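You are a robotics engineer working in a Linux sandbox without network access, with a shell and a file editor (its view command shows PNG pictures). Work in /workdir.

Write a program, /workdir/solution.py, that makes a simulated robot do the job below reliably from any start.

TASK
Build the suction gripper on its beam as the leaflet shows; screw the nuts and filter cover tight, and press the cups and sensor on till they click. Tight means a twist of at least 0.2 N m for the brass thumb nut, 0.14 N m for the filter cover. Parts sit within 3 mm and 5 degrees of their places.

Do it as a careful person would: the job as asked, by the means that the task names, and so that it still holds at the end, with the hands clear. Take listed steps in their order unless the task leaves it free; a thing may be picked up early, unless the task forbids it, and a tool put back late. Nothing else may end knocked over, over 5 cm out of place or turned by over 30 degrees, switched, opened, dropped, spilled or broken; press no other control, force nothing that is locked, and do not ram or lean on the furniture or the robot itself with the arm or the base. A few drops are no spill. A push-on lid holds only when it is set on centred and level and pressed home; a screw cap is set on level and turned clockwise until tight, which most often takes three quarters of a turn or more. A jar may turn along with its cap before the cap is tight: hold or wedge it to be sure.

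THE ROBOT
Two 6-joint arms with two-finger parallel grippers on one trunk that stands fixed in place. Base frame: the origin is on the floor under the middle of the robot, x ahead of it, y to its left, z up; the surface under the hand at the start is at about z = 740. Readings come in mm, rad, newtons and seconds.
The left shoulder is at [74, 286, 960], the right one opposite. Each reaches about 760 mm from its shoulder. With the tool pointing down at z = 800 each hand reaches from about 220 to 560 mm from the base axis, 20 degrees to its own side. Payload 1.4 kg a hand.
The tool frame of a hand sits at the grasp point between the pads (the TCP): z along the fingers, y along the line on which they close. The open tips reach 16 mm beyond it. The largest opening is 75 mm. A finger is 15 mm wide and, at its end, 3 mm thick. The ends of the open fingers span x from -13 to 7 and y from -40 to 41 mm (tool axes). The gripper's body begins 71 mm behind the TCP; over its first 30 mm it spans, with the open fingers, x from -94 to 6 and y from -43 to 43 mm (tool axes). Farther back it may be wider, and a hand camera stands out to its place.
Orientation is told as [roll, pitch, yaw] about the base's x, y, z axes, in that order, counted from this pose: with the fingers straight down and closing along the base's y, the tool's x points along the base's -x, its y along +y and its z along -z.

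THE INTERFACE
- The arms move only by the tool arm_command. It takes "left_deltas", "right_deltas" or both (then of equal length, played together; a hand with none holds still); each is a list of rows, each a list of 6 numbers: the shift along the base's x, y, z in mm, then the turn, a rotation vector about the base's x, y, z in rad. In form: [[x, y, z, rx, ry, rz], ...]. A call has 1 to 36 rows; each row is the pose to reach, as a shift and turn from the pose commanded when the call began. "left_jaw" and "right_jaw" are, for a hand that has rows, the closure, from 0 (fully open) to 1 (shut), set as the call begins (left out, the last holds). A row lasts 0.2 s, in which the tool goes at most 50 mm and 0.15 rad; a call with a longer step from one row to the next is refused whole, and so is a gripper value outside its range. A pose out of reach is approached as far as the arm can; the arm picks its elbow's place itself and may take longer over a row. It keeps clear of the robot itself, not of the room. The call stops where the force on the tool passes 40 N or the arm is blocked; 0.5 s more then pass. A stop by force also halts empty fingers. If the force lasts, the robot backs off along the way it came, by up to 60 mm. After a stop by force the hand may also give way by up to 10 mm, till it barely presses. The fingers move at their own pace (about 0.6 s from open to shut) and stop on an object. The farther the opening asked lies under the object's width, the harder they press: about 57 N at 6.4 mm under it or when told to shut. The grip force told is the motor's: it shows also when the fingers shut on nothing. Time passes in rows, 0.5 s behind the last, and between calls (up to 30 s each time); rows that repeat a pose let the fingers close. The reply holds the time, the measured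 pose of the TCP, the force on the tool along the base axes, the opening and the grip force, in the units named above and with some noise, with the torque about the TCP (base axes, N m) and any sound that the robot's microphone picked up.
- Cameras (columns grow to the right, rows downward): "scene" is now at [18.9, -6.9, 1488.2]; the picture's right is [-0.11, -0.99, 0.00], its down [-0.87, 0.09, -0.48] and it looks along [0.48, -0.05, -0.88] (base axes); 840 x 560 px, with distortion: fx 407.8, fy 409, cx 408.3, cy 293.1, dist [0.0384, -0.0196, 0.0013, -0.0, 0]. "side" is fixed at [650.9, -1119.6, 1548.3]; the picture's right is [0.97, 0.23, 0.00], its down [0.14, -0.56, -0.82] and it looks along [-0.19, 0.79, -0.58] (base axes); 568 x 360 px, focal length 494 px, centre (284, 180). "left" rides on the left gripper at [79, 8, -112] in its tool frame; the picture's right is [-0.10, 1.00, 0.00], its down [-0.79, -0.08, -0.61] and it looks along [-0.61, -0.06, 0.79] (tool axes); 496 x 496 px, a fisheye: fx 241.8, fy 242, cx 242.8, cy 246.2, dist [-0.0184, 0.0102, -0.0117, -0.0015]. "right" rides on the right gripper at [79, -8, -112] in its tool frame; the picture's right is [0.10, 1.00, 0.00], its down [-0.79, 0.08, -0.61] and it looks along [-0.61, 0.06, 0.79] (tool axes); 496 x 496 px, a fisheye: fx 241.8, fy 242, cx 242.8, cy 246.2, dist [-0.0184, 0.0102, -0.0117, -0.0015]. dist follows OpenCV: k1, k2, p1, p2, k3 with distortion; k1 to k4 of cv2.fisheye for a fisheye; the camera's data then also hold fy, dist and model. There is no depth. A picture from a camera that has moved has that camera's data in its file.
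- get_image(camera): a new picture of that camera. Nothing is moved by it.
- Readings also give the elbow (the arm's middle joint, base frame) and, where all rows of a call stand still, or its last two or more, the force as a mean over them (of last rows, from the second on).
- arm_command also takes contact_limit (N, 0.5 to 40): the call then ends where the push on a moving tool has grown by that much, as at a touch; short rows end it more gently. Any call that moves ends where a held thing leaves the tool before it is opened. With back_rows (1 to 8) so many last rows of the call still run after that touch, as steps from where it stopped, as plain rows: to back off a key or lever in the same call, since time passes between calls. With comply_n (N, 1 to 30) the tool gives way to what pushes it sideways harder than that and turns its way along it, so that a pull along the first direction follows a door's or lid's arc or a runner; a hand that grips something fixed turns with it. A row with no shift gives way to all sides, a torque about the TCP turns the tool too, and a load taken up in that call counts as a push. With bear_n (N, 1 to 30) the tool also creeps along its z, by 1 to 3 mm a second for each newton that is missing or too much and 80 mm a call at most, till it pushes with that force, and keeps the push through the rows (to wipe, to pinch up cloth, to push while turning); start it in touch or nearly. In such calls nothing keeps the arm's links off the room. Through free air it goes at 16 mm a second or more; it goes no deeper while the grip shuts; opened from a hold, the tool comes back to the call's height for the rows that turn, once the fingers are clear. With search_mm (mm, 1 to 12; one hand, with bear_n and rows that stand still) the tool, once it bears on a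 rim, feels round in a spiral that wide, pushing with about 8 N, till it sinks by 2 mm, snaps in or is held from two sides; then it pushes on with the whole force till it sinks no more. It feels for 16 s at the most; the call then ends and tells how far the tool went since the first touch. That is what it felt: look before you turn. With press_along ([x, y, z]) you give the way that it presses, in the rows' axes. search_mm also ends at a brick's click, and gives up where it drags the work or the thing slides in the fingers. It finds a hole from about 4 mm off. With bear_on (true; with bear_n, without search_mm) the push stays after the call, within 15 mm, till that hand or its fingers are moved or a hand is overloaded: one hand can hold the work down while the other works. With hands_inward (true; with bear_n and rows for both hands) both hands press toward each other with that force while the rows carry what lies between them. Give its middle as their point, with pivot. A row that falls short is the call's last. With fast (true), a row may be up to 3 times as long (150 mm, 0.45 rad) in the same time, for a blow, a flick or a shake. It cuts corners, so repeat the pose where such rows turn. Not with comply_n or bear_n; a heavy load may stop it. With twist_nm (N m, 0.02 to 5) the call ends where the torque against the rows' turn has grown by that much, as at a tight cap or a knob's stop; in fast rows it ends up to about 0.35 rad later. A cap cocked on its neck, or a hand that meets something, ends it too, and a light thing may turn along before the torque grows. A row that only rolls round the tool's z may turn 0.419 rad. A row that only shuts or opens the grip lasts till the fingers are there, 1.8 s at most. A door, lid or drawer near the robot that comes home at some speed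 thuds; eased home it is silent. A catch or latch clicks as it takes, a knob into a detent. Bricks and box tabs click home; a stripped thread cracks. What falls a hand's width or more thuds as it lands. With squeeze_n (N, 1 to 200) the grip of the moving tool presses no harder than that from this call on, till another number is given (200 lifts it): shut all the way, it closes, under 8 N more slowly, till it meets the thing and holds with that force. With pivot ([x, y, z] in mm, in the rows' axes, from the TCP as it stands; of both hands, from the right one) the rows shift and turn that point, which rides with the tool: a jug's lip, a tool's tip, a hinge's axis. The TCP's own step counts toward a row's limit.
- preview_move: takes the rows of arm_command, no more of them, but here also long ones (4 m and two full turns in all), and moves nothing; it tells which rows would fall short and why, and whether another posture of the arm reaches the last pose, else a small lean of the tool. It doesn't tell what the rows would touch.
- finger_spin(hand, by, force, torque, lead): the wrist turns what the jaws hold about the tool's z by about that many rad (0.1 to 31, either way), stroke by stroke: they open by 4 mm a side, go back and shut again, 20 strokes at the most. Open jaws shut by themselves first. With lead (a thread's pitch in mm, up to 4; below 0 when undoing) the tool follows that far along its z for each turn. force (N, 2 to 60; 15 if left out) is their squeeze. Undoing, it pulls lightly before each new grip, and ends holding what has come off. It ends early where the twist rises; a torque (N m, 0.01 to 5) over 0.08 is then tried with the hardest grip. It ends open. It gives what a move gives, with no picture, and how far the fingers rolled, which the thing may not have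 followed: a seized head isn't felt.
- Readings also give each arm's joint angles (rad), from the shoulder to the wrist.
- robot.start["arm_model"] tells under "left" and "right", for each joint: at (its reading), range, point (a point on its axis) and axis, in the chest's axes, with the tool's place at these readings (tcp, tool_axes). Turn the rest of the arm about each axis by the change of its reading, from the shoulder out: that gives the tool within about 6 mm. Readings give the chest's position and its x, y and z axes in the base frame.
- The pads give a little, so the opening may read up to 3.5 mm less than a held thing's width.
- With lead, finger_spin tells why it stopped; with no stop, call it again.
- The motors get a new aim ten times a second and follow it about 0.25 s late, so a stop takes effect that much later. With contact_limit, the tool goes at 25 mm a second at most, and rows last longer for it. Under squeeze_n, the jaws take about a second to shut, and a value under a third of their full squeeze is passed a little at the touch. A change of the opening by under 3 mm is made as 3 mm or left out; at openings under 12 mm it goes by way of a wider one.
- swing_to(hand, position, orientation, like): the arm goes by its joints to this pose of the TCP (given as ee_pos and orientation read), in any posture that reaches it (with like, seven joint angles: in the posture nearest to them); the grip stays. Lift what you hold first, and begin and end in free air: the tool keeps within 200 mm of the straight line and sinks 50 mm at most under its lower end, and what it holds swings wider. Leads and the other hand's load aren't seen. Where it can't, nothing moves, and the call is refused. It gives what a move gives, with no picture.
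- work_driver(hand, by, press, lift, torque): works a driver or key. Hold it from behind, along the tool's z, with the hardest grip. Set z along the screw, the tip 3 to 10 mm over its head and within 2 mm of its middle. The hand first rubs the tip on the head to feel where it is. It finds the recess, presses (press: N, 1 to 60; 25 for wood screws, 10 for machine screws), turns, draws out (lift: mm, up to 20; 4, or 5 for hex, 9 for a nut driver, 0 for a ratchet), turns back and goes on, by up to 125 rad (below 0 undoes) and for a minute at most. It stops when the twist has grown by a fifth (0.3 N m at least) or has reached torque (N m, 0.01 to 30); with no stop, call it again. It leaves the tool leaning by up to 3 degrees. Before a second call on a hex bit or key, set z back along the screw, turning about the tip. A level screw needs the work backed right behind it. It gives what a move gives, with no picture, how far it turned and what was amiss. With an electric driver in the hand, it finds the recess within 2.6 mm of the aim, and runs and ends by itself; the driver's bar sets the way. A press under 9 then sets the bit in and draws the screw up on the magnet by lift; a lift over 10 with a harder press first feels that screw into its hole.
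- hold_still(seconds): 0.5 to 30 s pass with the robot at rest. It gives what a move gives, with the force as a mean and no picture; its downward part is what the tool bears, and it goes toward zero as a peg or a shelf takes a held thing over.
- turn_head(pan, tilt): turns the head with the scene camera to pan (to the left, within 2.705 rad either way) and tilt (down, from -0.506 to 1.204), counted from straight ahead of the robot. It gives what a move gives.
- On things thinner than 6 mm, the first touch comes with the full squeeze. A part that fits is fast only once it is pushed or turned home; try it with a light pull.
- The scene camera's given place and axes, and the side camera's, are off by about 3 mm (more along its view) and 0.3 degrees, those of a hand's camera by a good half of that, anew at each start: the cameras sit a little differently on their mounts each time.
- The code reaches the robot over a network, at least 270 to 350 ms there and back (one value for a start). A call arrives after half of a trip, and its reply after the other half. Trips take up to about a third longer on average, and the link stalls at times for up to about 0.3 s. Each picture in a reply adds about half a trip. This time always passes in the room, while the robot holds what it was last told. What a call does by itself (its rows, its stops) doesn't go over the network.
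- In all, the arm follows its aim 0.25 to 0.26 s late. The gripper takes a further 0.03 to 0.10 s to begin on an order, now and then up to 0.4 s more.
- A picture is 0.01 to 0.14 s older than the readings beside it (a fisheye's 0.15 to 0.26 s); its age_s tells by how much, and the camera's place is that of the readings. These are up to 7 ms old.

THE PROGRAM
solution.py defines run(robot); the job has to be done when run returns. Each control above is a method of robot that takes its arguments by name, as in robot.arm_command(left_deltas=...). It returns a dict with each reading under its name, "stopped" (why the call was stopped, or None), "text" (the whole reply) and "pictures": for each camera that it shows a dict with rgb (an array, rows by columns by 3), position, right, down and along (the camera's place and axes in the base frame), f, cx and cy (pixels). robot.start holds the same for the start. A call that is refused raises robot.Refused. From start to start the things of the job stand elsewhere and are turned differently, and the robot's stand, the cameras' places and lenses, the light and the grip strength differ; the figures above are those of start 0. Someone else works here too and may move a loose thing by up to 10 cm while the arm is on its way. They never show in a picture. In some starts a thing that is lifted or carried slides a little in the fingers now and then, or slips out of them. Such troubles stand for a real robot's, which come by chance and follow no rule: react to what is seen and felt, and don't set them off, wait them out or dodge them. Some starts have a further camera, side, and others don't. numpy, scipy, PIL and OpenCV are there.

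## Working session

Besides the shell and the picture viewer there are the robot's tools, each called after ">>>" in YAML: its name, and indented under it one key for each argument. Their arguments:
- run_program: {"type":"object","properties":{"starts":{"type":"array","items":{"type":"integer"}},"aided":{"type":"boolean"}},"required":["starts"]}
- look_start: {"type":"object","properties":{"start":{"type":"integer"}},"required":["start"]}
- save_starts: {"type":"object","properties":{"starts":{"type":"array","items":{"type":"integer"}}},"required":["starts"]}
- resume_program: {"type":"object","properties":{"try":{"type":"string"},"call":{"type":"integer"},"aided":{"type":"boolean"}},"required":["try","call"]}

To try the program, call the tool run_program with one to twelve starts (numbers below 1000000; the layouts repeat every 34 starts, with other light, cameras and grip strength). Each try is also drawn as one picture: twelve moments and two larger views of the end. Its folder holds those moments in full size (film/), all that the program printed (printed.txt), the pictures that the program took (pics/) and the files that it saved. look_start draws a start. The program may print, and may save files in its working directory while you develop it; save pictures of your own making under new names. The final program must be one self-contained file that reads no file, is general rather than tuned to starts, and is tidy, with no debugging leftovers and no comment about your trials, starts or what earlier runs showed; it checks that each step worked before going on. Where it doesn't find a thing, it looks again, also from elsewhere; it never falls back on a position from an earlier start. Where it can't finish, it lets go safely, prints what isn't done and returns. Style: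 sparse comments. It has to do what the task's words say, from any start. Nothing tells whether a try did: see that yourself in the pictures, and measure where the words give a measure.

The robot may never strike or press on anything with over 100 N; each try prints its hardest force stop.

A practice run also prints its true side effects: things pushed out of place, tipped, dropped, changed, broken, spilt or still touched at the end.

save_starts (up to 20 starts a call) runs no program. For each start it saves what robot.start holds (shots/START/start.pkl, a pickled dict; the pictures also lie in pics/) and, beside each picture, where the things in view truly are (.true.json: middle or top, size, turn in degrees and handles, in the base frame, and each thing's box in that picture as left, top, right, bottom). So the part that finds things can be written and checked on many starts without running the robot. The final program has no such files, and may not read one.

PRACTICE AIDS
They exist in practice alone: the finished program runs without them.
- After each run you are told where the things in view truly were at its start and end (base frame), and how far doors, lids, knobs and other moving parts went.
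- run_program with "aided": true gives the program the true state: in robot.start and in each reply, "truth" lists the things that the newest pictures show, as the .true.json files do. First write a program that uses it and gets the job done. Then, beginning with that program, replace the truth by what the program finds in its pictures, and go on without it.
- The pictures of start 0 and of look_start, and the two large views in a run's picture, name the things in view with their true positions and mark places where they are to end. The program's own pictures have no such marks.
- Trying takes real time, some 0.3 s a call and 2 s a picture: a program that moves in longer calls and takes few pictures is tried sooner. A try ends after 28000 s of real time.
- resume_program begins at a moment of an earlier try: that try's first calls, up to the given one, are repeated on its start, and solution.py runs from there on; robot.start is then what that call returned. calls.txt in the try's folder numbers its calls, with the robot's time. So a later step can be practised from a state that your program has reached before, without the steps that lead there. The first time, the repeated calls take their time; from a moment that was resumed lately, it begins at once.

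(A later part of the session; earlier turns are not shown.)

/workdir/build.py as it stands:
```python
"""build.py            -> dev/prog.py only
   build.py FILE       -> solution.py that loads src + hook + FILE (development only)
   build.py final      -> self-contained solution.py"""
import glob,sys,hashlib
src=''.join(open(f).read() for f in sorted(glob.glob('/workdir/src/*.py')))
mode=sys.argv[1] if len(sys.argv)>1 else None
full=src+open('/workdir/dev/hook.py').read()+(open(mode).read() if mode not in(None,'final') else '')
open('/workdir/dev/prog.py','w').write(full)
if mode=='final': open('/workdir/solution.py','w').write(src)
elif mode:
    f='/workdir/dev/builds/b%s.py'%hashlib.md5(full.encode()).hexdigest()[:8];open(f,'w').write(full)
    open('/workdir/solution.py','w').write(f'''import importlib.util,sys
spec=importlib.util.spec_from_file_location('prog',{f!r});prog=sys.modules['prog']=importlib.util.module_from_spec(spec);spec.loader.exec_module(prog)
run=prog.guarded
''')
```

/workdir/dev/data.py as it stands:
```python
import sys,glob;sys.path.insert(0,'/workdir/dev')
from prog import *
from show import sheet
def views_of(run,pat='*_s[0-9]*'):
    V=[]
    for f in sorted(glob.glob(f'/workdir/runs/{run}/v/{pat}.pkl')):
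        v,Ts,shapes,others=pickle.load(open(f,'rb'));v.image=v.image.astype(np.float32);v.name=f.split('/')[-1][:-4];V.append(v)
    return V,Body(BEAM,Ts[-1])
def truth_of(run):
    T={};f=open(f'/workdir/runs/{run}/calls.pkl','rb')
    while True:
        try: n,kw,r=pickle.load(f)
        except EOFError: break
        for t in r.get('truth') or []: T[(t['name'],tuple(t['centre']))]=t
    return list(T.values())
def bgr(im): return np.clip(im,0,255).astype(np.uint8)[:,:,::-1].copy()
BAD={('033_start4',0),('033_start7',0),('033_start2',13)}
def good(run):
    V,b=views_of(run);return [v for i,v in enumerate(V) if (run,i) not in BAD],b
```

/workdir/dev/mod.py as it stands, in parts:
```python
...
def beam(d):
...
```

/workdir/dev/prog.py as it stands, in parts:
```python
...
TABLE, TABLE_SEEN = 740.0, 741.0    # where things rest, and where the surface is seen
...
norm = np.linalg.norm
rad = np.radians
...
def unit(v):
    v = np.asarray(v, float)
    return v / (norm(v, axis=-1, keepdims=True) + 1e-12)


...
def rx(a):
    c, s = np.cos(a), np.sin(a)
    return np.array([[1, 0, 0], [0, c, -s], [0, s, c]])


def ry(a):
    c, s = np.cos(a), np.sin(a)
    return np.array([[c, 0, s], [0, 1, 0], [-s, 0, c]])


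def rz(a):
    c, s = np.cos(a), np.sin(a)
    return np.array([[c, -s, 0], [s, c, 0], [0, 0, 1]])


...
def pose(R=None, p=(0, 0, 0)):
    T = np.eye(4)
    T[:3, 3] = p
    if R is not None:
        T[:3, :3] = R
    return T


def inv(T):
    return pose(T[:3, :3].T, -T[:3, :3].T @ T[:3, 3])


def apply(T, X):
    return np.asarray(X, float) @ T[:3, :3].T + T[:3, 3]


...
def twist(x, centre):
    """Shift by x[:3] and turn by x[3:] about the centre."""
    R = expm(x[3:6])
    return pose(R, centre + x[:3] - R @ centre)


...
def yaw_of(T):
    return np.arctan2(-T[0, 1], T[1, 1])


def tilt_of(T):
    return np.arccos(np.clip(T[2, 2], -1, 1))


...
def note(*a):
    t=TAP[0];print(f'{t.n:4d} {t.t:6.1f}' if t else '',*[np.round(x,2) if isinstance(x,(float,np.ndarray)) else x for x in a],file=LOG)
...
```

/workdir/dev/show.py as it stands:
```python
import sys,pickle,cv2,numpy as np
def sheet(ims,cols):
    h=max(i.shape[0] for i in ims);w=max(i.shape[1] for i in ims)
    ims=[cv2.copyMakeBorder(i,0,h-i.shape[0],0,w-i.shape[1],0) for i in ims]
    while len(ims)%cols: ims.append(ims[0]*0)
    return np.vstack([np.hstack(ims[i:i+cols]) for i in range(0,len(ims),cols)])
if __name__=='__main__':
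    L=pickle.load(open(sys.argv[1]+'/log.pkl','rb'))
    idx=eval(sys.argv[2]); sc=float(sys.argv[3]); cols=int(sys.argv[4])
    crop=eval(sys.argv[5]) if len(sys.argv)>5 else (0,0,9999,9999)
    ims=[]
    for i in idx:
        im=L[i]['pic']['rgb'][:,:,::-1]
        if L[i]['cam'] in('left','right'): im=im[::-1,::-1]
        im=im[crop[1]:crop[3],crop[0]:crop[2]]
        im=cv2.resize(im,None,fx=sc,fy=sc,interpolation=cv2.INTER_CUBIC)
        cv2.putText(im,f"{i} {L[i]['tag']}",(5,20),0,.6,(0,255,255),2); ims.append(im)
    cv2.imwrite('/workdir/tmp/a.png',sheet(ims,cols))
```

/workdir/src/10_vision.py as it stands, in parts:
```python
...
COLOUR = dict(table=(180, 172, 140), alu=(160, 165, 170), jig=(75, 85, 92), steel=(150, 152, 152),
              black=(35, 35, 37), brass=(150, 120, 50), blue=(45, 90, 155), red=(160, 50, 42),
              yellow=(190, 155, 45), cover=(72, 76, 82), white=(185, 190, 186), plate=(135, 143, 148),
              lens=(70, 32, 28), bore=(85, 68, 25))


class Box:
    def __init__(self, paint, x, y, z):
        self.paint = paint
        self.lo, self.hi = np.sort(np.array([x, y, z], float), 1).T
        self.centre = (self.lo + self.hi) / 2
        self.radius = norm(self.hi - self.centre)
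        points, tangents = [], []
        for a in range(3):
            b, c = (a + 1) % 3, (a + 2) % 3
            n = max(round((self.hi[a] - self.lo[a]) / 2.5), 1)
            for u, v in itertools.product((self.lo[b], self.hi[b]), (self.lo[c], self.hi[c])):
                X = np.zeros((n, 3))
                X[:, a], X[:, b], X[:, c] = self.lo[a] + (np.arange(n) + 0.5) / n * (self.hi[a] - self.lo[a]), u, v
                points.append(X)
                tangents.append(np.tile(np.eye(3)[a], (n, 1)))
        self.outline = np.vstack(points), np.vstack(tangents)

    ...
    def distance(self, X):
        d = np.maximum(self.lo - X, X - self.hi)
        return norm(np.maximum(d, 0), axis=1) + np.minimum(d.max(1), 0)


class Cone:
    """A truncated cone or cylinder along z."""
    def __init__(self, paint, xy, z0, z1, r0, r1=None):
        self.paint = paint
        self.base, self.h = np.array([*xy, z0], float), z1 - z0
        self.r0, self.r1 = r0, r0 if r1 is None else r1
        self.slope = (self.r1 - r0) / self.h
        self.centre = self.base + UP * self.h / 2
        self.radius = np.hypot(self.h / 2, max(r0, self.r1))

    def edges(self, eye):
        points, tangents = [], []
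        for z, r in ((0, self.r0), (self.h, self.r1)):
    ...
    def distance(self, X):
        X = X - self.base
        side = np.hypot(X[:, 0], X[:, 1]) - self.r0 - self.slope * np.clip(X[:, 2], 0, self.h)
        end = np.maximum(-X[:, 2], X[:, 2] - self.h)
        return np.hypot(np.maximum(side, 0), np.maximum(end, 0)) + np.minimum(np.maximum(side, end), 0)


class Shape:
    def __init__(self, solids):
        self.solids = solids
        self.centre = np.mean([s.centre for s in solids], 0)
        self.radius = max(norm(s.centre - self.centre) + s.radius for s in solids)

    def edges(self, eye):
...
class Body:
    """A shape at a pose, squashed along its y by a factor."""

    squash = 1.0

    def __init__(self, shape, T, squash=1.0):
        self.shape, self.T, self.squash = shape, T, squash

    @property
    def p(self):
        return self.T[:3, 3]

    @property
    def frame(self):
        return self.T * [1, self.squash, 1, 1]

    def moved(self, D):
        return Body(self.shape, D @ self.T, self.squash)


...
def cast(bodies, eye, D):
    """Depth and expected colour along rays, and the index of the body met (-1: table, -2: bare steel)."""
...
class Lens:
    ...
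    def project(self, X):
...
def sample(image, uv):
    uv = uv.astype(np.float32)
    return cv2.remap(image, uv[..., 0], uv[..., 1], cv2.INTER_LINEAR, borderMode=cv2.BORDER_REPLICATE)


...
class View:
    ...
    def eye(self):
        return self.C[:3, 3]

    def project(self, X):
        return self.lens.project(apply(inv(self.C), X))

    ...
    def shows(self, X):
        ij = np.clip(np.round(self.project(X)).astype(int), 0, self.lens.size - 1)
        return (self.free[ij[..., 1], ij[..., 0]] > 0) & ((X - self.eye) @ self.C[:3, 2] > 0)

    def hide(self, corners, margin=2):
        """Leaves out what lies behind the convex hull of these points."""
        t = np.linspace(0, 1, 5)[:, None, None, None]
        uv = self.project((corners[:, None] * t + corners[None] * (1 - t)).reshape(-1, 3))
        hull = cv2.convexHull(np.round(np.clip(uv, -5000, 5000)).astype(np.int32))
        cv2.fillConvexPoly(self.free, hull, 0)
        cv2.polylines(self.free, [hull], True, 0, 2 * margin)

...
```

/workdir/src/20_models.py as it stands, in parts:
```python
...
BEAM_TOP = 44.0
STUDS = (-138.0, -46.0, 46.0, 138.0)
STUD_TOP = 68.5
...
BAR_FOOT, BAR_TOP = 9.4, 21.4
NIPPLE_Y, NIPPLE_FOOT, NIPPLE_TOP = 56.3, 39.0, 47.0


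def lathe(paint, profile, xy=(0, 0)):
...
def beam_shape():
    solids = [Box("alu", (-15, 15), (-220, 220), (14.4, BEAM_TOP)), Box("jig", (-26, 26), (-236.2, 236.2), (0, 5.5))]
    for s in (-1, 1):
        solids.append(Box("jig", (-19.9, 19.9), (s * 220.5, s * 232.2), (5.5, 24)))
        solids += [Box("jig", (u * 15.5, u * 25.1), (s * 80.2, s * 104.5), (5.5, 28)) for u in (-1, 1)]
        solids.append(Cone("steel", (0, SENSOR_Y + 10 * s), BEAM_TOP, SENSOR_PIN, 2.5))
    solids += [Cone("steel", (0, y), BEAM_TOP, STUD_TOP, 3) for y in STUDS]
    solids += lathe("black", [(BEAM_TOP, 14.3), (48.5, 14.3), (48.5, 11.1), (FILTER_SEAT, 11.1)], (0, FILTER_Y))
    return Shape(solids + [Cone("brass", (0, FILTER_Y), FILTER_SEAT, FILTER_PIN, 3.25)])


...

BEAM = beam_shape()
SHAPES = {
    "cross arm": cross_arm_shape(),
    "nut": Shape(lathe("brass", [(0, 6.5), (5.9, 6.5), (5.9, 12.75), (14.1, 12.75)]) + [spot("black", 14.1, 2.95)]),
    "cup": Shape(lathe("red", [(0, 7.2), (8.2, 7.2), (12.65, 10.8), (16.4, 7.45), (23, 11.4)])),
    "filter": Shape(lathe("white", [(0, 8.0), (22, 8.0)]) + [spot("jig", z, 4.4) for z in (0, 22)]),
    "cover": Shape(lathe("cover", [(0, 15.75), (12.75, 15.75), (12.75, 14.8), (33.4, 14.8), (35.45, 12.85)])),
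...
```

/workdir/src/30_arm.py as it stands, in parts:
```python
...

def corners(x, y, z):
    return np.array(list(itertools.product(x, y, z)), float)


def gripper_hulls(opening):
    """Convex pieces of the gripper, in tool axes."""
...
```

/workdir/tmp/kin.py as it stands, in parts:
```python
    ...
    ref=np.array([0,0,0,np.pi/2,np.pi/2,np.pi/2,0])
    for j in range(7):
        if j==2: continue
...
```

View /workdir/tmp/a.png

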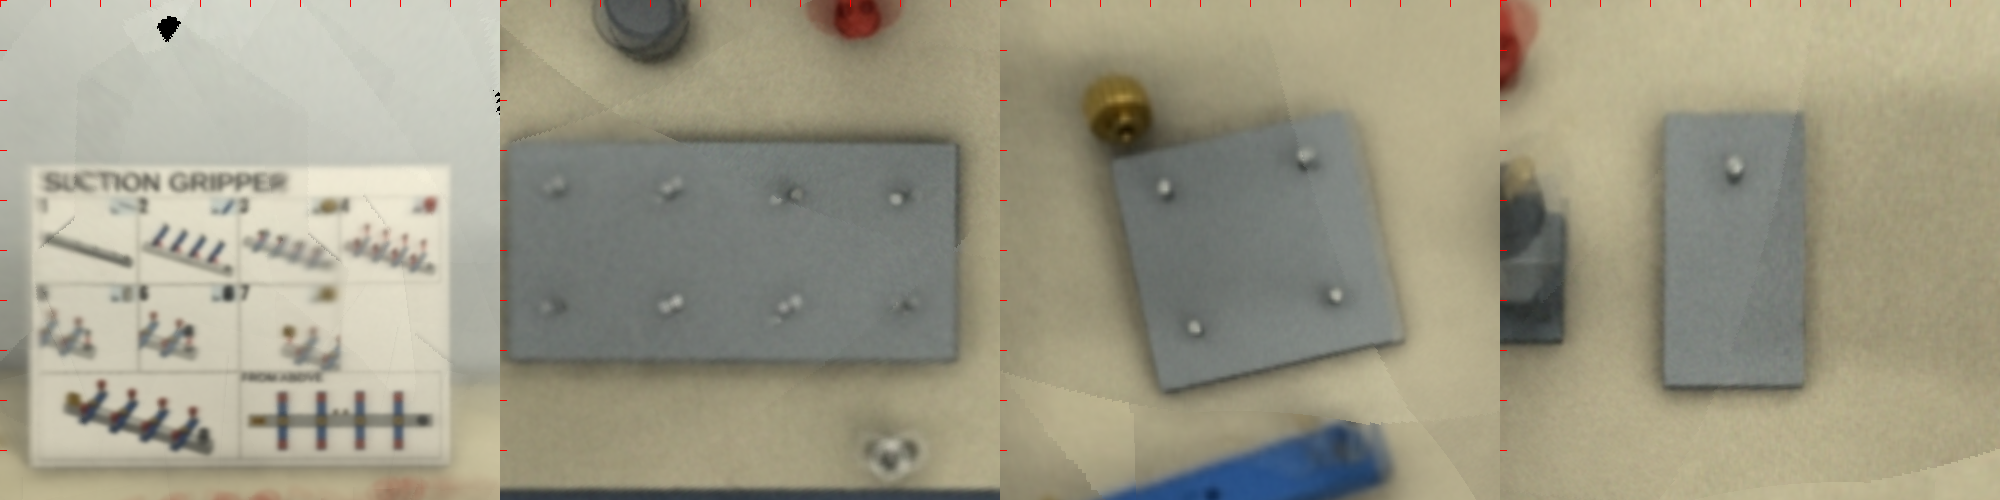

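```bash
cd /workdir && python3 - <<'EOF'
import re
p='src/10_vision.py';s=open(p).read()
s=s.replace('''              lens=(70, 32, 28), bore=(85, 68, 25))
''','''              lens=(70, 32, 28), bore=(85, 68, 25), paper=(200, 196, 178))


def corners(x, y, z):
    return np.array(list(itertools.product(x, y, z)), float)
''')
s=s.replace('''        self.radius = norm(self.hi - self.centre)
        points, tangents = [], []''','''        self.radius, self.hull = norm(self.hi - self.centre), corners(x, y, z)
        points, tangents = [], []''')
s=s.replace('''        self.radius = np.hypot(self.h / 2, max(r0, self.r1))
''','''        self.radius = np.hypot(self.h / 2, max(r0, self.r1))
        a = np.linspace(0, 2 * np.pi, 16, endpoint=False)
        self.hull = np.vstack([np.c_[r * np.cos(a), r * np.sin(a), 0 * a + z] for z, r in ((0, r0), (self.h, self.r1))]) + self.base
''')
s=s.replace('''        self.solids = solids
        self.centre = np.mean([s.centre for s in solids], 0)
        self.radius = max(norm(s.centre - self.centre) + s.radius for s in solids)
''','''        self.solids, self.hull = solids, np.vstack([s.hull for s in solids])
        self.centre = (self.hull.min(0) + self.hull.max(0)) / 2
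        self.radius = norm(self.hull - self.centre, axis=1).max() + 0.5
''')
s=s.replace('''    @property
    def frame(self):''','''    @property
    def centre(self):
        return apply(self.T, self.shape.centre)

    @property
    def frame(self):''')
s+='''

def locate(views, body, others, spread, reaches):
    """Fits a body in one view after another. Returns the mean score."""
    doubt, noise = np.diag(np.square(spread)), np.diag(np.minimum(spread, [0.8, 0.8, 0.8, 0.01, 0.01, 0.01])**2)
    scores = []
    for view in views:
        S = doubt + noise
        fit = view.fit([body], others, S, reaches, body.centre)
        W = np.linalg.inv(S)
        body.T = twist(doubt @ W @ fit.x, body.centre) @ body.T
        doubt = doubt - doubt @ (W - W @ np.linalg.solve(fit.info + W, W)) @ doubt
        scores.append((fit.score * fit.count, fit.count))
    return sum(s for s, _ in scores) / (sum(n for _, n in scores) + 5)
'''
open(p,'w').write(s)
p='src/30_arm.py';s=open(p).read()
s=s.replace('''def corners(x, y, z):
    return np.array(list(itertools.product(x, y, z)), float)


''','')
open(p,'w').write(s)
p='src/20_models.py';s=open(p).read()
s=s.replace('''    solids += [Cone("steel", (0, y), BEAM_TOP, STUD_TOP, 3) for y in STUDS]
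''','''    solids += [Cone("steel", (0, y), BEAM_TOP, STUD_TOP, 3) for y in STUDS] + [Box("steel", (15, 28), (-16, 16), (23, 35))]
''')
s=s.replace('''BEAM = beam_shape()
''','''def plate_shape(width, length, xs, ys):
    slab = Box("plate", (-width / 2, width / 2), (-length / 2, length / 2), (0, PLATE_TOP))
    return Shape([slab] + [Cone("steel", xy, PLATE_TOP, 17, 2.2) for xy in itertools.product(xs, ys)])


BEAM = beam_shape()
PLATES = [plate_shape(86, 180, (-23, 23), (-69, -23, 23, 69)), plate_shape(95, 95, (-28, 28), (-28, 28)),
          plate_shape(56, 110, [0], (-31, 31))]
LEAFLET = Shape([Box("paper", (x, x + 10), (-211, 211), (-2, 0)) for x in range(0, 300, 10)])
''')
s=s.replace('''NIPPLE_Y, NIPPLE_FOOT, NIPPLE_TOP = 56.3, 39.0, 47.0
''','''NIPPLE_Y, NIPPLE_FOOT, NIPPLE_TOP = 56.3, 39.0, 47.0
PLATE_TOP, LEAFLET_SLOPE = 8.0, rad(60)
''')
s+='''NEEDED = {"cross arm": 4, "nut": 4, "cup": 8, "filter": 1, "cover": 1, "sensor": 1}
ROUND = ("nut", "cup", "filter", "cover")


class Part(Body):
    def __init__(self, kind, T):
        super().__init__(SHAPES[kind], T)
        self.kind = kind

    @property
    def upright(self):
        return tilt_of(self.T) < 0.2
'''
open(p,'w').write(s)
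EOF
cat > src/40_world.py <<'EOF'


# ---------------------------------------------------------------- the table

CELL = 2.5
GRID = np.stack(np.meshgrid(np.arange(100, 1020, CELL), np.arange(-620, 620, CELL), indexing="ij"), -1)
OTHER, WOOD, PAPER, PALE, DARK, GOLD, RED, BLUE = range(8)
KINDS_BY_TINT = {BLUE: ["cross arm"], GOLD: ["nut", "sensor"], RED: ["cup"], DARK: ["cover"], PALE: ["filter"]}
TILTS = {"nut": (45, 90, 135), "cup": (80,), "filter": (90,), "cover": (90,)}


def cells(X):
    ij = np.clip(np.round((X[..., :2] - GRID[0, 0]) / CELL).astype(int), 0, np.array(GRID.shape[:2]) - 1)
    return ij[..., 0], ij[..., 1]


def disc(radius):
    n = int(radius / CELL + 0.5)
    return (np.hypot(*np.mgrid[-n:n + 1, -n:n + 1]) * CELL <= radius + 0.5).astype(np.uint8)


def tint_of(colour):
    r, g, b = np.moveaxis(colour, -1, 0)
    rules = [(r > 1.6 * g + 4, RED), (b > 1.5 * r + 6, BLUE), ((g > 1.6 * b + 4) & (r > g), GOLD),
             ((b > 0.92 * r) & (g < 100), DARK), (b > 0.93 * r, PALE), ((b > 0.845 * r) & (g > 140), PAPER),
             ((b > 0.66 * r) & (b < 0.85 * r) & (g > 70), WOOD)]
    return np.select(*zip(*rules), OTHER).astype(np.uint8)


class Level:
    """What some views show at each cell of a level, apart from the bodies already known."""

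    def __init__(self, views, height, area, known):
        self.views, self.area = views, area
        self.points = np.c_[GRID[area], np.full(area.sum(), TABLE + height)]
        self.tints, self.weights = [], []
        for view in views:
            uv = np.zeros(GRID.shape)
            uv[area] = view.project(self.points)
            self.tints.append(tint_of(sample(view.image, uv)[area]))
            far = norm(self.points - view.eye, axis=1)
            self.weights.append(view.shows(self.points) * np.minimum(280 / far, 1.4)**3 * (far < 560))
        self.explain(known)

    def explain(self, bodies):
        for view, tints, weights in zip(self.views, self.tints, self.weights):
            k = np.flatnonzero(weights)
            D = self.points[k] - view.eye
            depth, colour, who = cast(bodies, view.eye, unit(D))
            k, far, depth, colour = (a[who != -1] for a in (k, norm(D, axis=1), depth, colour))
            weights[k[(depth < far) | (tint_of(colour) == tints[k])]] = 0

    def share(self, tint):
        votes = np.zeros(self.area.shape, np.float32)
        votes[self.area] = sum(w * (t == tint) for t, w in zip(self.tints, self.weights)) / (sum(self.weights) + 0.05)
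        return votes


def find_rectangle(votes, width, length, yaws, rim=8):
    """The rectangle that stands out best from its rim: how well, and its pose on the table."""
    n = int((np.hypot(width, length) / 2 + rim) / CELL) + 1
    spots, best = np.moveaxis(np.mgrid[-n:n + 1, -n:n + 1], 0, -1) * CELL, (-1, None)
    for yaw in yaws:
        out = (abs(spots @ rz(yaw)[:2, :2]) - [width / 2, length / 2]).max(-1)
        inner = np.clip(0.5 - out / CELL, 0, 1)
        ring = np.clip(0.5 - (out - rim) / CELL, 0, 1) - inner
        merit = cv2.filter2D(votes, -1, inner / inner.sum() - 0.7 * ring / ring.sum(), borderType=cv2.BORDER_CONSTANT)
        ij = np.unravel_index(merit.argmax(), merit.shape)
        if merit[ij] > best[0]:
            best = merit[ij], pose(rz(yaw), (*GRID[ij], TABLE))
    return best


def draw(heights, body):
    """Raises a height map to the top of each of the body's solids."""
    for solid in body.shape.solids:
        X = apply(body.T, solid.hull)
        lo, hi = cells(X.min(0) - CELL), cells(X.max(0) + CELL)
        patch = heights[lo[0]:hi[0] + 1, lo[1]:hi[1] + 1]
        outline = cv2.convexHull(np.round((X[:, :2] - GRID[lo])[:, ::-1] / CELL * 16).astype(np.int32))
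        inside = cv2.fillConvexPoly(np.zeros(patch.shape, np.uint8), outline, 1, shift=4) > 0
        patch[inside] = np.maximum(patch[inside], X[:, 2].max())


class World:
    def __init__(self, beam):
        self.beam, self.plates, self.leaflet = beam, [], []
        self.loose, self.fitted = [], []
        self.top = np.ones(GRID.shape[:2], bool)

    def bodies(self, *without):
        return [b for b in [self.beam] + self.plates + self.leaflet + self.loose + self.fitted if b not in without]

    def missing(self, kind):
        return NEEDED[kind] - sum(p.kind == kind for p in self.loose + self.fitted)

    def map_table(self, views):
        """Finds the table's top, the leaflet and the plates."""
        everywhere = np.ones(GRID.shape[:2], bool)
        wood = (Level(views, 1, everywhere, [self.beam]).share(WOOD) > 0.6).astype(np.uint8)
        _, labels, stats, _ = cv2.connectedComponentsWithStats(cv2.morphologyEx(wood, cv2.MORPH_OPEN, disc(4)))
        outline = cv2.findNonZero((labels == 1 + stats[1:, cv2.CC_STAT_AREA].argmax()).astype(np.uint8))
        self.top = cv2.fillConvexPoly(0 * wood, cv2.convexHull(outline), 1) > 0
        level = Level(views, PLATE_TOP, self.top, [self.beam])
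        behind = abs(GRID[..., 0] - self.beam.p[0] - 150) < 110
        merit, T = find_rectangle(level.share(PAPER) * behind, 14, 420, rad(np.arange(-20, 20.1, 0.5)))
        self.leaflet = [Body(LEAFLET, T @ pose(ry(-LEAFLET_SLOPE), (-11, 0, 0)))] if merit > 0.25 else []
        level.explain(self.leaflet)
        votes, self.plates = level.share(PALE), []
        for shape in PLATES:
            merit, T = find_rectangle(votes, *np.ptp(shape.hull, axis=0)[:2], rad(np.arange(0, 180, 3)))
            if merit > 0.5:
                plate = Body(shape, T)
                locate(self.best_views(views, plate.centre, 4), plate, self.bodies(), [2, 2, 0.01, 1e-4, 1e-4, 0.03], (4, 3, 2))
                self.plates.append(plate)
                footprint = np.zeros_like(votes)
                draw(footprint, plate)
                votes[footprint > 0] = 0

    def best_views(self, views, point, count, without=None):
        """The nearest views with a free sight of the point, from different sides."""
        ring = point + corners((-12, 12), (-12, 12), (0, 8))
        known, ranked, chosen = self.bodies(without), [], []
        for view in views:
            far = norm(ring - view.eye, axis=1)
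            clear = view.shows(ring) & (cast(known, view.eye, unit(ring - view.eye))[0] > far - 10)
            if clear.mean() > 0.6:
                ranked.append((clear.mean()**2 / far.mean(), view))
        while ranked and len(chosen) < count:
            ranked.sort(key=lambda r: r[0])
            chosen.append(ranked.pop()[1])
            way = unit(chosen[-1].eye - point)
            ranked = [(w * min(1, 0.55 + 0.6 * norm(unit(v.eye - point) - way)), v) for w, v in ranked]
        return chosen

    def resting(self, kind, R, xy):
        """A part turned by R with its middle over xy, on the table or on a plate."""
        shape = SHAPES[kind]
        on_plate = any(p.shape.distance(apply(inv(p.T), [[*xy, TABLE + 4]]))[0] < 0 for p in self.plates)
        z = TABLE + PLATE_TOP * on_plate - (shape.hull @ R[2]).min()
        return Part(kind, pose(R, (*(xy - R[:2] @ shape.centre), z)))

    def guesses(self, kind, xy, yaw, usual):
        """Ways in which a part may rest, each with the spread of its fit."""
        flat, turning, free = [5, 5, 0.01, 1e-4, 1e-4, 1e-4], [5, 5, 0.01, 1e-4, 1e-4, 0.2], [5, 5, 2, 0.15, 0.15, 0.25]
        ways = [rz(a) for a in np.arange(12) * np.pi / 6]
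        if kind == "cross arm":
            turns = [(rz(yaw), turning)] if usual else [(rz(yaw) @ ry(rad(a)), free) for a in (90, -90, 110, -110)]
        elif kind == "sensor":
            faces = (ry(np.pi / 2), np.eye(3)) if usual else (rx(np.pi / 2), rx(np.pi))
            turns = [(R @ face, turning) for face in faces for R in ways[:6 if abs(face[2, 2]) > 0.5 else 12]]
        elif usual:
            turns = [(np.eye(3), flat)]
        else:
            turns = [(R @ ry(rad(a)), free) for a in TILTS[kind] for R in ways] + [(rx(np.pi), flat)] * (kind != "filter")
        return [(self.resting(kind, R, xy), spread) for R, spread in turns]

    def identify(self, views, kinds, xy, yaw=0.0, without=None):
        """The kind and pose that best explain the edges round a spot: score and part."""
        views = self.best_views(views, np.r_[xy, TABLE + 12], 3, without)
        others = [b for b in self.bodies(without) if norm(b.centre[:2] - xy) < b.shape.radius + 150]
        best = (0.0, None)
        for usual in (True, False):
            for kind in kinds if best[0] < 0.7 else ():
                tried = [(locate(views[:1], part, others, spread, (6, 4, 3, 2)), part, spread)
                         for part, spread in self.guesses(kind, xy, yaw, usual)]
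                for _, part, spread in sorted(tried, key=lambda t: -t[0])[:6]:
                    locate(views[::-1], part, others, spread, (4, 3, 2))
                    score = locate(views, part, others, np.minimum(spread, [1, 1, 1, 0.05, 0.05, 0.05]), (3, 2))
                    best = max(best, (score - 0.08 * (not usual), part), key=lambda b: b[0])
        return best

    def search(self, views):
        """Adds the parts that the views show and that are not yet known."""
        level, found = Level(views, 12, self.top, self.bodies()), []
        for tint, kinds in KINDS_BY_TINT.items():
            untried = np.ones(GRID.shape[:2], np.float32)
            for _ in range(NEEDED[kinds[0]] + 4):
                votes, spot = level.share(tint) * untried, disc(5 if tint == PALE else 7)
                dense = cv2.filter2D(votes, -1, spot / spot.sum())
                if dense.max() < 0.55:
                    break
                if tint == BLUE:
                    merit, T = find_rectangle(votes, 22, 140, rad(np.arange(0, 180, 6)))
                    xy, yaw = T[:2, 3], yaw_of(T)
                    if merit < 0.3:
                        break
                else:
                    xy, yaw = GRID[np.unravel_index(dense.argmax(), dense.shape)], 0.0
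                    for _ in range(4):
                        w = (votes > 0.5) * (norm(GRID - xy, axis=-1) < 24) + 1e-12
                        xy = np.tensordot(w, GRID, 2) / w.sum()
                score, part = self.identify(views, kinds, xy, yaw)
                note('  blob', kinds, xy, float(dense.max()), score, part and (part.kind, part.centre.round(1), round(np.degrees(tilt_of(part.T)))))
                untried[norm(GRID - xy, axis=-1) < 20] = 0
                if score > 0.35:
                    self.loose.append(part)
                    found.append(part)
                    level.explain([part])
        return found
EOF
cat > tmp/w1.py <<'EOF'
import sys;sys.path.insert(0,'/workdir/dev')
from data import *
ims=[]
for s in eval(sys.argv[1]):
    run=f'033_start{s}';V,beam=good(run);w=World(beam);t=time.time();w.map_table(V);t1=time.time()
    print(s,'leaflet',[(b.p-beam.p,np.degrees(yaw_of(b.T))) for b in w.leaflet],'plates',[(b.p[:2]-beam.p[:2],round(np.degrees(yaw_of(b.T)))) for b in w.plates],GRID[w.top].min(0)-beam.p[:2],GRID[w.top].max(0)-beam.p[:2])
    w.search(V);print('time',t1-t,time.time()-t1,{k:w.missing(k) for k in NEEDED})
    T=truth_of(run);E=[]
    for p in w.loose:
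        t=min(T,key=lambda t:norm(t['centre'][:2]-p.centre[:2]));e=p.centre-t['centre']
        if norm(e)<25:
            E.append(e)
            if abs(np.degrees(tilt_of(p.T))-t['tilt'])>3: print('TILT',p.kind,t['tilt'],np.degrees(tilt_of(p.T)))
    print('err',np.mean(E,0),np.abs(E-np.mean(E,0)).max(0),len(E))
    pickle.dump(w,open(f'/workdir/tmp/world{s}.pkl','wb'))
EOF
python3 build.py && python3 tmp/w1.py "[2,11]"
```

```text
2 leaflet [(array([124.66, -54.6 ,   0.  ]), np.float64(0.5))] plates [(array([-171.98, -129.64]), 0), (array([ -7.68, 344.14]), 13), (array([   9.24, -305.12]), 90)] [-264.34 -467.01] [343.16 467.99]
   blob ['cross arm'] [485.  332.5] 0.99 0.66 ('cross arm', array([483.4, 332.2, 763.5]), 0)
   blob ['cross arm'] [410. 215.] 0.99 0.63 ('cross arm', array([410.1, 214.3, 763.5]), 0)
   blob ['cross arm'] [392.5  55. ] 0.98 0.49 ('cross arm', array([393.7,  54.2, 763.5]), 0)
   blob ['cross arm'] [445.  45.] 0.97 0.44 ('cross arm', array([444.8,  40.5, 763.5]), 0)
   blob ['nut', 'sensor'] [519.86 100.37] 0.99 0.58 ('nut', array([519.7, 100. , 747.1]), 0)
   blob ['nut', 'sensor'] [527.53  46.88] 0.99 0.58 ('nut', array([528.1,  46.6, 747.1]), 0)
   blob ['nut', 'sensor'] [511.04 -38.63] 0.99 0.6 ('sensor', array([511.1, -38.8, 749. ]), 90)
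   blob ['nut', 'sensor'] [642.36 368.65] 0.98 0.59 ('nut', array([644.4, 369.3, 751.8]), 97)
   blob ['nut', 'sensor'] [752.53 213.76] 0.96 0.65 ('nut', array([756.9, 212.5, 747.1]), 0)
   blob ['cup'] [519.56 148.58] 0.99 0.6 ('cup', array([516.5, 147.3, 751.5]), 0)
   blob ['cup'] [ 685.38 -239.08] 0.98 0.81 ('cup', array([ 680.8, -238.3,  751.5]), 0)
   blob ['cup'] [ 522.43 -206.73] 0.98 0.68 ('cup', array([ 521.2, -207.4,  751.5]), 0)
   blob ['cup'] [ 468.6  -338.57] 0.98 0.85 ('cup', array([ 466.4, -335.5,  751.5]), 0)
   blob ['cup'] [ 459.94 -418.52] 0.97 0.8 ('cup', array([ 458.6, -415.5,  751.5]), 0)
   blob ['cup'] [661.39 -37.83] 0.97 0.58 ('cup', array([658.2, -39.4, 751.5]), 0)
   blob ['cup'] [ 666.55 -111.67] 0.97 0.72 ('cup', array([ 661.9, -114. ,  751.5]), 0)
   blob ['cup'] [ 392.23 -379.13] 0.96 0.43 ('cup', array([ 391.1, -380. ,  751.5]), 0)
   blob ['cover'] [410.64 -87.84] 0.94 0.01 ('cover', array([411.6, -87.8, 765.7]), 0)
   blob ['cover'] [ 524.65 -122.15] 0.85 0.85 ('cover', array([ 518.6, -123.9,  757.7]), 0)
   blob ['cover'] [ 399.31 -121.12] 0.77 0.04 ('cover', array([ 396.7, -119.1,  765.7]), 0)
   blob ['cover'] [930.9   69.84] 0.75 0.2 ('cover', array([930.3,  68.3, 757.7]), 0)
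   blob ['cover'] [ 445.4  -492.46] 0.62 0.03 ('cover', array([ 447.2, -491.1,  757.7]), 0)
   blob ['filter'] [ 934.44 -299.96] 0.84 0.05 ('filter', array([ 933.6, -299.5,  751. ]), 0)
   blob ['filter'] [ 935.47 -347.77] 0.81 0.05 ('filter', array([ 936. , -347.2,  751.1]), 0)
   blob ['filter'] [572.79 158.53] 0.74 0.23 ('filter', array([576.9, 158.8, 748.2]), 90)
   blob ['filter'] [ 642.43 -493.75] 0.71 0.09 ('filter', array([ 644.1, -500.3,  748.3]), 90)
   blob ['filter'] [ 683.21 -493.79] 0.69 0.1 ('filter', array([ 684.3, -494. ,  751.1]), 0)
time 3.102792501449585 13.581711292266846 {'cross arm': 0, 'nut': 0, 'cup': 0, 'filter': 1, 'cover': 0, 'sensor': 0}
TILT nut 90 96.9722733001385
err [ 3.78 -6.02  0.37] [4.87 5.49 0.54] 15
11 leaflet [(array([242.24, -32.64,   0.  ]), np.float64(-0.0))] plates [(array([-171.91, -129.53]), 1), (array([   7.54, -306.12]), 90)] [-266.76 -467.64] [395.74 592.36]
   blob ['cross arm'] [432.5 185. ] 0.99 0.68 ('cross arm', array([431.4, 185.5, 763.5]), 0)
   blob ['cross arm'] [365. 330.] 0.99 0.69 ('cross arm', array([363.8, 330.4, 763.5]), 0)
   blob ['cross arm'] [357.5 115. ] 0.99 0.69 ('cross arm', array([356.9, 114.4, 763.5]), 0)
   blob ['cross arm'] [310. 315.] 0.98 0.66 ('cross arm', array([311.7, 316.7, 763.5]), 0)
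   blob ['nut', 'sensor'] [438.72  57.53] 0.99 0.85 ('nut', array([439.4,  56.7, 747.1]), 0)
   blob ['nut', 'sensor'] [567.93 363.87] 0.98 0.56 ('nut', array([564.2, 360.8, 754.8]), 138)
   blob ['nut', 'sensor'] [257.9  353.33] 0.97 0.8 ('nut', array([257.3, 354.5, 747.1]), 0)
   blob ['nut', 'sensor'] [295.94 426.04] 0.97 0.78 ('nut', array([295.6, 426.9, 747.1]), 0)
   blob ['nut', 'sensor'] [ 564.17 -367.56] 0.97 0.84 ('sensor', array([ 566.6, -368.4,  749. ]), 90)
   blob ['nut', 'sensor'] [730.23 198.12] 0.57 0.18 ('sensor', array([727.7, 193.3, 749. ]), 90)
   blob ['cup'] [ 406.14 -164.64] 0.99 0.85 ('cup', array([ 405.4, -164. ,  751.5]), 0)
   blob ['cup'] [561.69  19.52] 0.99 0.81 ('cup', array([559.7,  19. , 751.5]), 0)
   blob ['cup'] [420.79 -91.15] 0.99 0.9 ('cup', array([419.2, -92.2, 751.5]), 0)
   blob ['cup'] [271.87  -0.09] 0.99 0.88 ('cup', array([271.2,  -0. , 751.5]), 0)
   blob ['cup'] [579.74 124.21] 0.99 0.76 ('cup', array([575.8, 124.8, 751.5]), 0)
   blob ['cup'] [ 398.03 -216.18] 0.98 0.93 ('cup', array([ 397.4, -217.9,  751.5]), 0)
   blob ['cup'] [ 388.8  -367.32] 0.98 0.89 ('cup', array([ 388.6, -365.8,  751.5]), 0)
   blob ['cup'] [ 268.46 -230.  ] 0.98 0.81 ('cup', array([ 269.1, -229.4,  751.5]), 0)
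   blob ['cup'] [ 727.41 -142.87] 0.68 0.12 ('cup', array([ 728. , -146.5,  749.7]), 78)
   blob ['cover'] [ 493.14 -238.98] 0.99 0.58 ('cover', array([ 489.8, -234.1,  755.1]), 90)
   blob ['cover'] [ 345.67 -173.12] 0.75 0.05 ('cover', array([ 343.5, -168.5,  765.7]), 0)
   blob ['cover'] [301.91 -71.98] 0.71 0.04 ('cover', array([299.3, -68. , 765.7]), 0)
   blob ['cover'] [308.55 -36.96] 0.68 0.03 ('cover', array([309.4, -34.4, 765.7]), 0)
   blob ['cover'] [336.   -56.45] 0.68 0.05 ('cover', array([336.6, -55.6, 765.7]), 0)
   blob ['filter'] [ 841.21 -231.95] 0.87 0.05 ('filter', array([ 842.2, -231.5,  751.1]), 0)
   blob ['filter'] [ 840.13 -292.77] 0.85 0.03 ('filter', array([ 841.1, -293.7,  748.4]), 88)
   blob ['filter'] [ 839.29 -377.26] 0.79 0.02 ('filter', array([ 841.6, -376.9,  748.6]), 90)
   blob ['filter'] [ 723.77 -433.25] 0.74 0.07 ('filter', array([ 723.6, -437. ,  749. ]), 92)
   blob ['filter'] [ 844.86 -208.07] 0.7 0.0 None
time 3.1298065185546875 11.469506978988647 {'cross arm': 0, 'nut': 0, 'cup': 0, 'filter': 1, 'cover': 0, 'sensor': 0}
TILT nut 0 138.23670135638352
err [ 1.44 -1.7   0.37] [2.82 2.24 0.53] 15
```

```bash
cd /workdir && cat > tmp/w2.py <<'EOF'
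import sys;sys.path.insert(0,'/workdir/dev')
from data import *
PAL=np.array([(0,0,0),(120,170,190),(255,255,255),(200,150,150),(70,70,70),(0,200,255),(0,0,255),(255,80,0)],np.uint8)
ims=[]
for s in (1,2,4,7,11,16):
    V,beam=good(f'033_start{s}');L=Level(V,8,np.ones(GRID.shape[:2],bool),[beam])
    S=np.array([L.share(t) for t in range(8)]);im=(PAL[S.argmax(0)]*S.max(0)[...,None]).astype(np.uint8)[::-1,::-1].copy();cv2.putText(im,str(s),(5,20),0,.6,(0,255,0),2);ims.append(im)
    def col(p):
        C=np.array([sample(cv2.blur(v.image,(3,3)),v.project(np.array([[p]],float)))[0,0] for v in V if v.shows(np.array([p],float))[0] and norm(v.eye-p)<450]);return ' '.join('%d/%.2f/%.2f'%(c[1],c[1]/c[0],c[2]/c[0]) for c in C[:7])
    print(s,'plate',col(beam.p+[-172,-130,8]));print('  table',col(beam.p+[-60,-440,1]));print('  tableL',col(beam.p+[200,420,1]));print('  wall',col(beam.p+[0,520,1]))
cv2.imwrite('/workdir/tmp/a.png',sheet(ims,3))
EOF
python3 tmp/w2.py
```

```text
1 plate 114/1.03/0.96 137/1.03/0.99 110/1.02/0.91 132/1.04/0.92 131/1.02/0.94
  table 157/0.94/0.73 150/0.92/0.67 143/0.92/0.69
  tableL 149/0.91/0.64
  wall 140/0.96/0.78
2 plate 121/1.04/1.02 133/1.05/1.03 109/1.03/1.00 131/1.04/1.02 133/1.05/1.01 131/1.05/1.02 134/1.04/1.01
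  table 179/0.96/0.77 177/0.97/0.78 183/0.97/0.77 157/0.94/0.76
  tableL 155/0.96/0.78
  wall 146/1.01/0.93
4 plate 140/1.03/0.98 103/1.04/1.00 131/1.04/0.97 143/1.03/0.97 138/1.03/0.93
  table 160/0.94/0.74 142/0.95/0.76
  tableL 
  wall 126/1.00/0.85
7 plate 145/1.04/0.98 115/1.04/0.98 142/1.04/0.97 137/1.05/1.00 140/1.04/0.97
  table 160/0.95/0.76 144/0.96/0.76
  tableL 
  wall 146/1.01/0.91
11 plate 123/1.04/1.01 136/1.04/1.00 107/1.06/1.03 128/1.03/0.99 140/1.03/0.95 134/1.03/0.97
  table 168/0.96/0.78 155/0.94/0.75 145/0.96/0.79
  tableL 
  wall 155/0.98/0.85
16 plate 111/1.05/1.02 134/1.03/1.00 108/1.05/1.02 128/1.04/1.00 139/1.04/1.00 128/1.04/0.99
  table 168/0.96/0.77 169/0.96/0.77 161/0.95/0.75
  tableL 135/0.94/0.71
  wall 125/1.00/0.87
```

View /workdir/tmp/a.png

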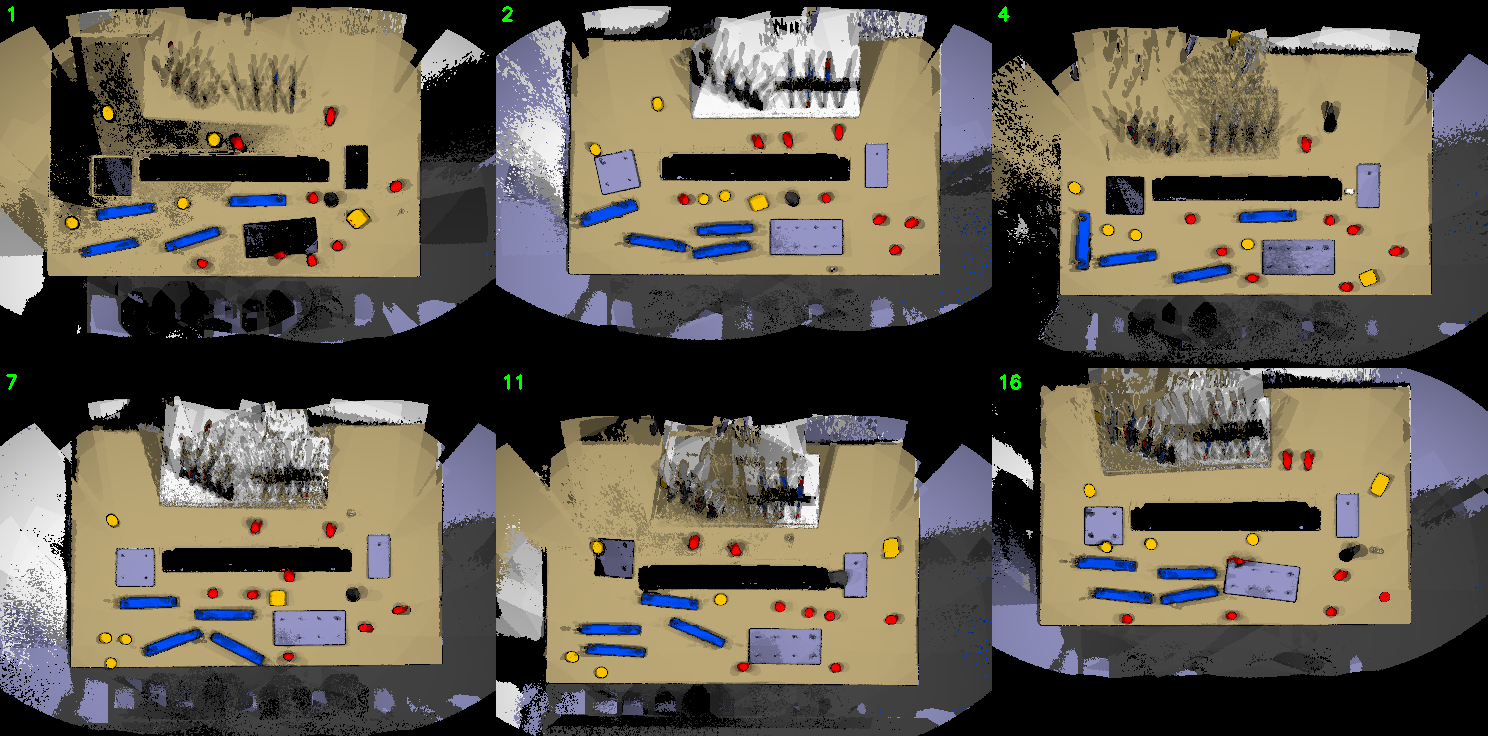

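```bash
cd /workdir && python3 - <<'EOF'
p='src/10_vision.py';s=open(p).read()
s=s.replace('''    def hide(self, corners, margin=2):''','''    def balance(self, centre):
        """Scales the colours again, by the table top round a point."""
        P = centre + corners(range(-240, 91, 10), range(-420, 421, 10), [0])
        P = P[self.shows(P) & (norm(P - self.eye, axis=1) < 450)]
        if len(P) > 150:
            c = sample(cv2.blur(self.image, (3, 3)), self.project(P)[None])[0] + 1
            warmth = np.log(c[:, 0] / c[:, 2])
            keep = (warmth > 0.12) & (warmth < 0.7) & (c[:, 1] > 0.8 * c[:, 0]) & (c[:, 1] > 70)
            if keep.sum() > 80:
                c = c[keep]
                gain = np.array(COLOUR["table"]) / np.median(c / c[:, 1:2], 0) / np.percentile(c[:, 1], 70)
                self.image *= gain.astype(np.float32)

    def hide(self, corners, margin=2):''')
open(p,'w').write(s)
p='src/40_world.py';s=open(p).read()
s=s.replace('OTHER, WOOD, PAPER, PALE, DARK, GOLD, RED, BLUE = range(8)','OTHER, WOOD, PALE, DARK, GOLD, RED, BLUE = range(7)')
s=s.replace('''             ((b > 0.92 * r) & (g < 100), DARK), (b > 0.93 * r, PALE), ((b > 0.845 * r) & (g > 140), PAPER),
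             ((b > 0.66 * r) & (b < 0.85 * r) & (g > 70), WOOD)]''','''             ((b > 0.86 * r) & (g < 92), DARK), (b > 0.84 * r, PALE), (g > 70, WOOD)]''')
s=s.replace('level.share(PAPER)','level.share(PALE)')
open(p,'w').write(s)
p='dev/data.py';s=open(p).read()
s=s.replace("    return V,Body(BEAM,Ts[-1])","    for v in V: v.balance(Ts[-1][:3,3])\n    return V,Body(BEAM,Ts[-1])")
open(p,'w').write(s)
p='tmp/w2.py';s=open(p).read()
s=s.replace("(255,255,255),","").replace("range(8)","range(7)")
open(p,'w').write(s)
EOF
python3 build.py; python3 tmp/w2.py | grep -v wall
```

```text
1 plate 124/1.05/1.01 143/1.04/1.00 117/1.04/1.01 138/1.05/1.02 138/1.04/1.00
  table 172/0.95/0.77 168/0.95/0.76 155/0.95/0.77
  tableL 165/0.94/0.75
2 plate 122/1.04/1.02 132/1.05/1.03 110/1.03/0.99 134/1.04/1.01 133/1.05/1.01 129/1.04/1.01 134/1.04/1.01
  table 180/0.96/0.77 176/0.96/0.78 178/0.96/0.77 162/0.95/0.76
  tableL 150/0.96/0.77
4 plate 144/1.04/0.99 104/1.05/1.01 135/1.04/0.99 143/1.04/0.99 146/1.03/0.99
  table 166/0.95/0.77 146/0.95/0.77
  tableL 
7 plate 146/1.04/1.00 115/1.04/1.00 145/1.04/0.99 137/1.04/0.99 144/1.04/0.98
  table 165/0.96/0.78 145/0.96/0.78
  tableL 
11 plate 124/1.04/1.00 141/1.04/1.00 107/1.05/1.03 132/1.04/1.00 141/1.04/0.99 134/1.04/1.00
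  table 170/0.96/0.77 166/0.95/0.77 148/0.97/0.79
  tableL 
16 plate 112/1.05/1.02 138/1.04/1.01 108/1.05/1.02 128/1.04/1.01 139/1.04/1.00 132/1.04/1.00
  table 169/0.96/0.77 174/0.96/0.78 168/0.95/0.76
  tableL 142/0.95/0.76
```

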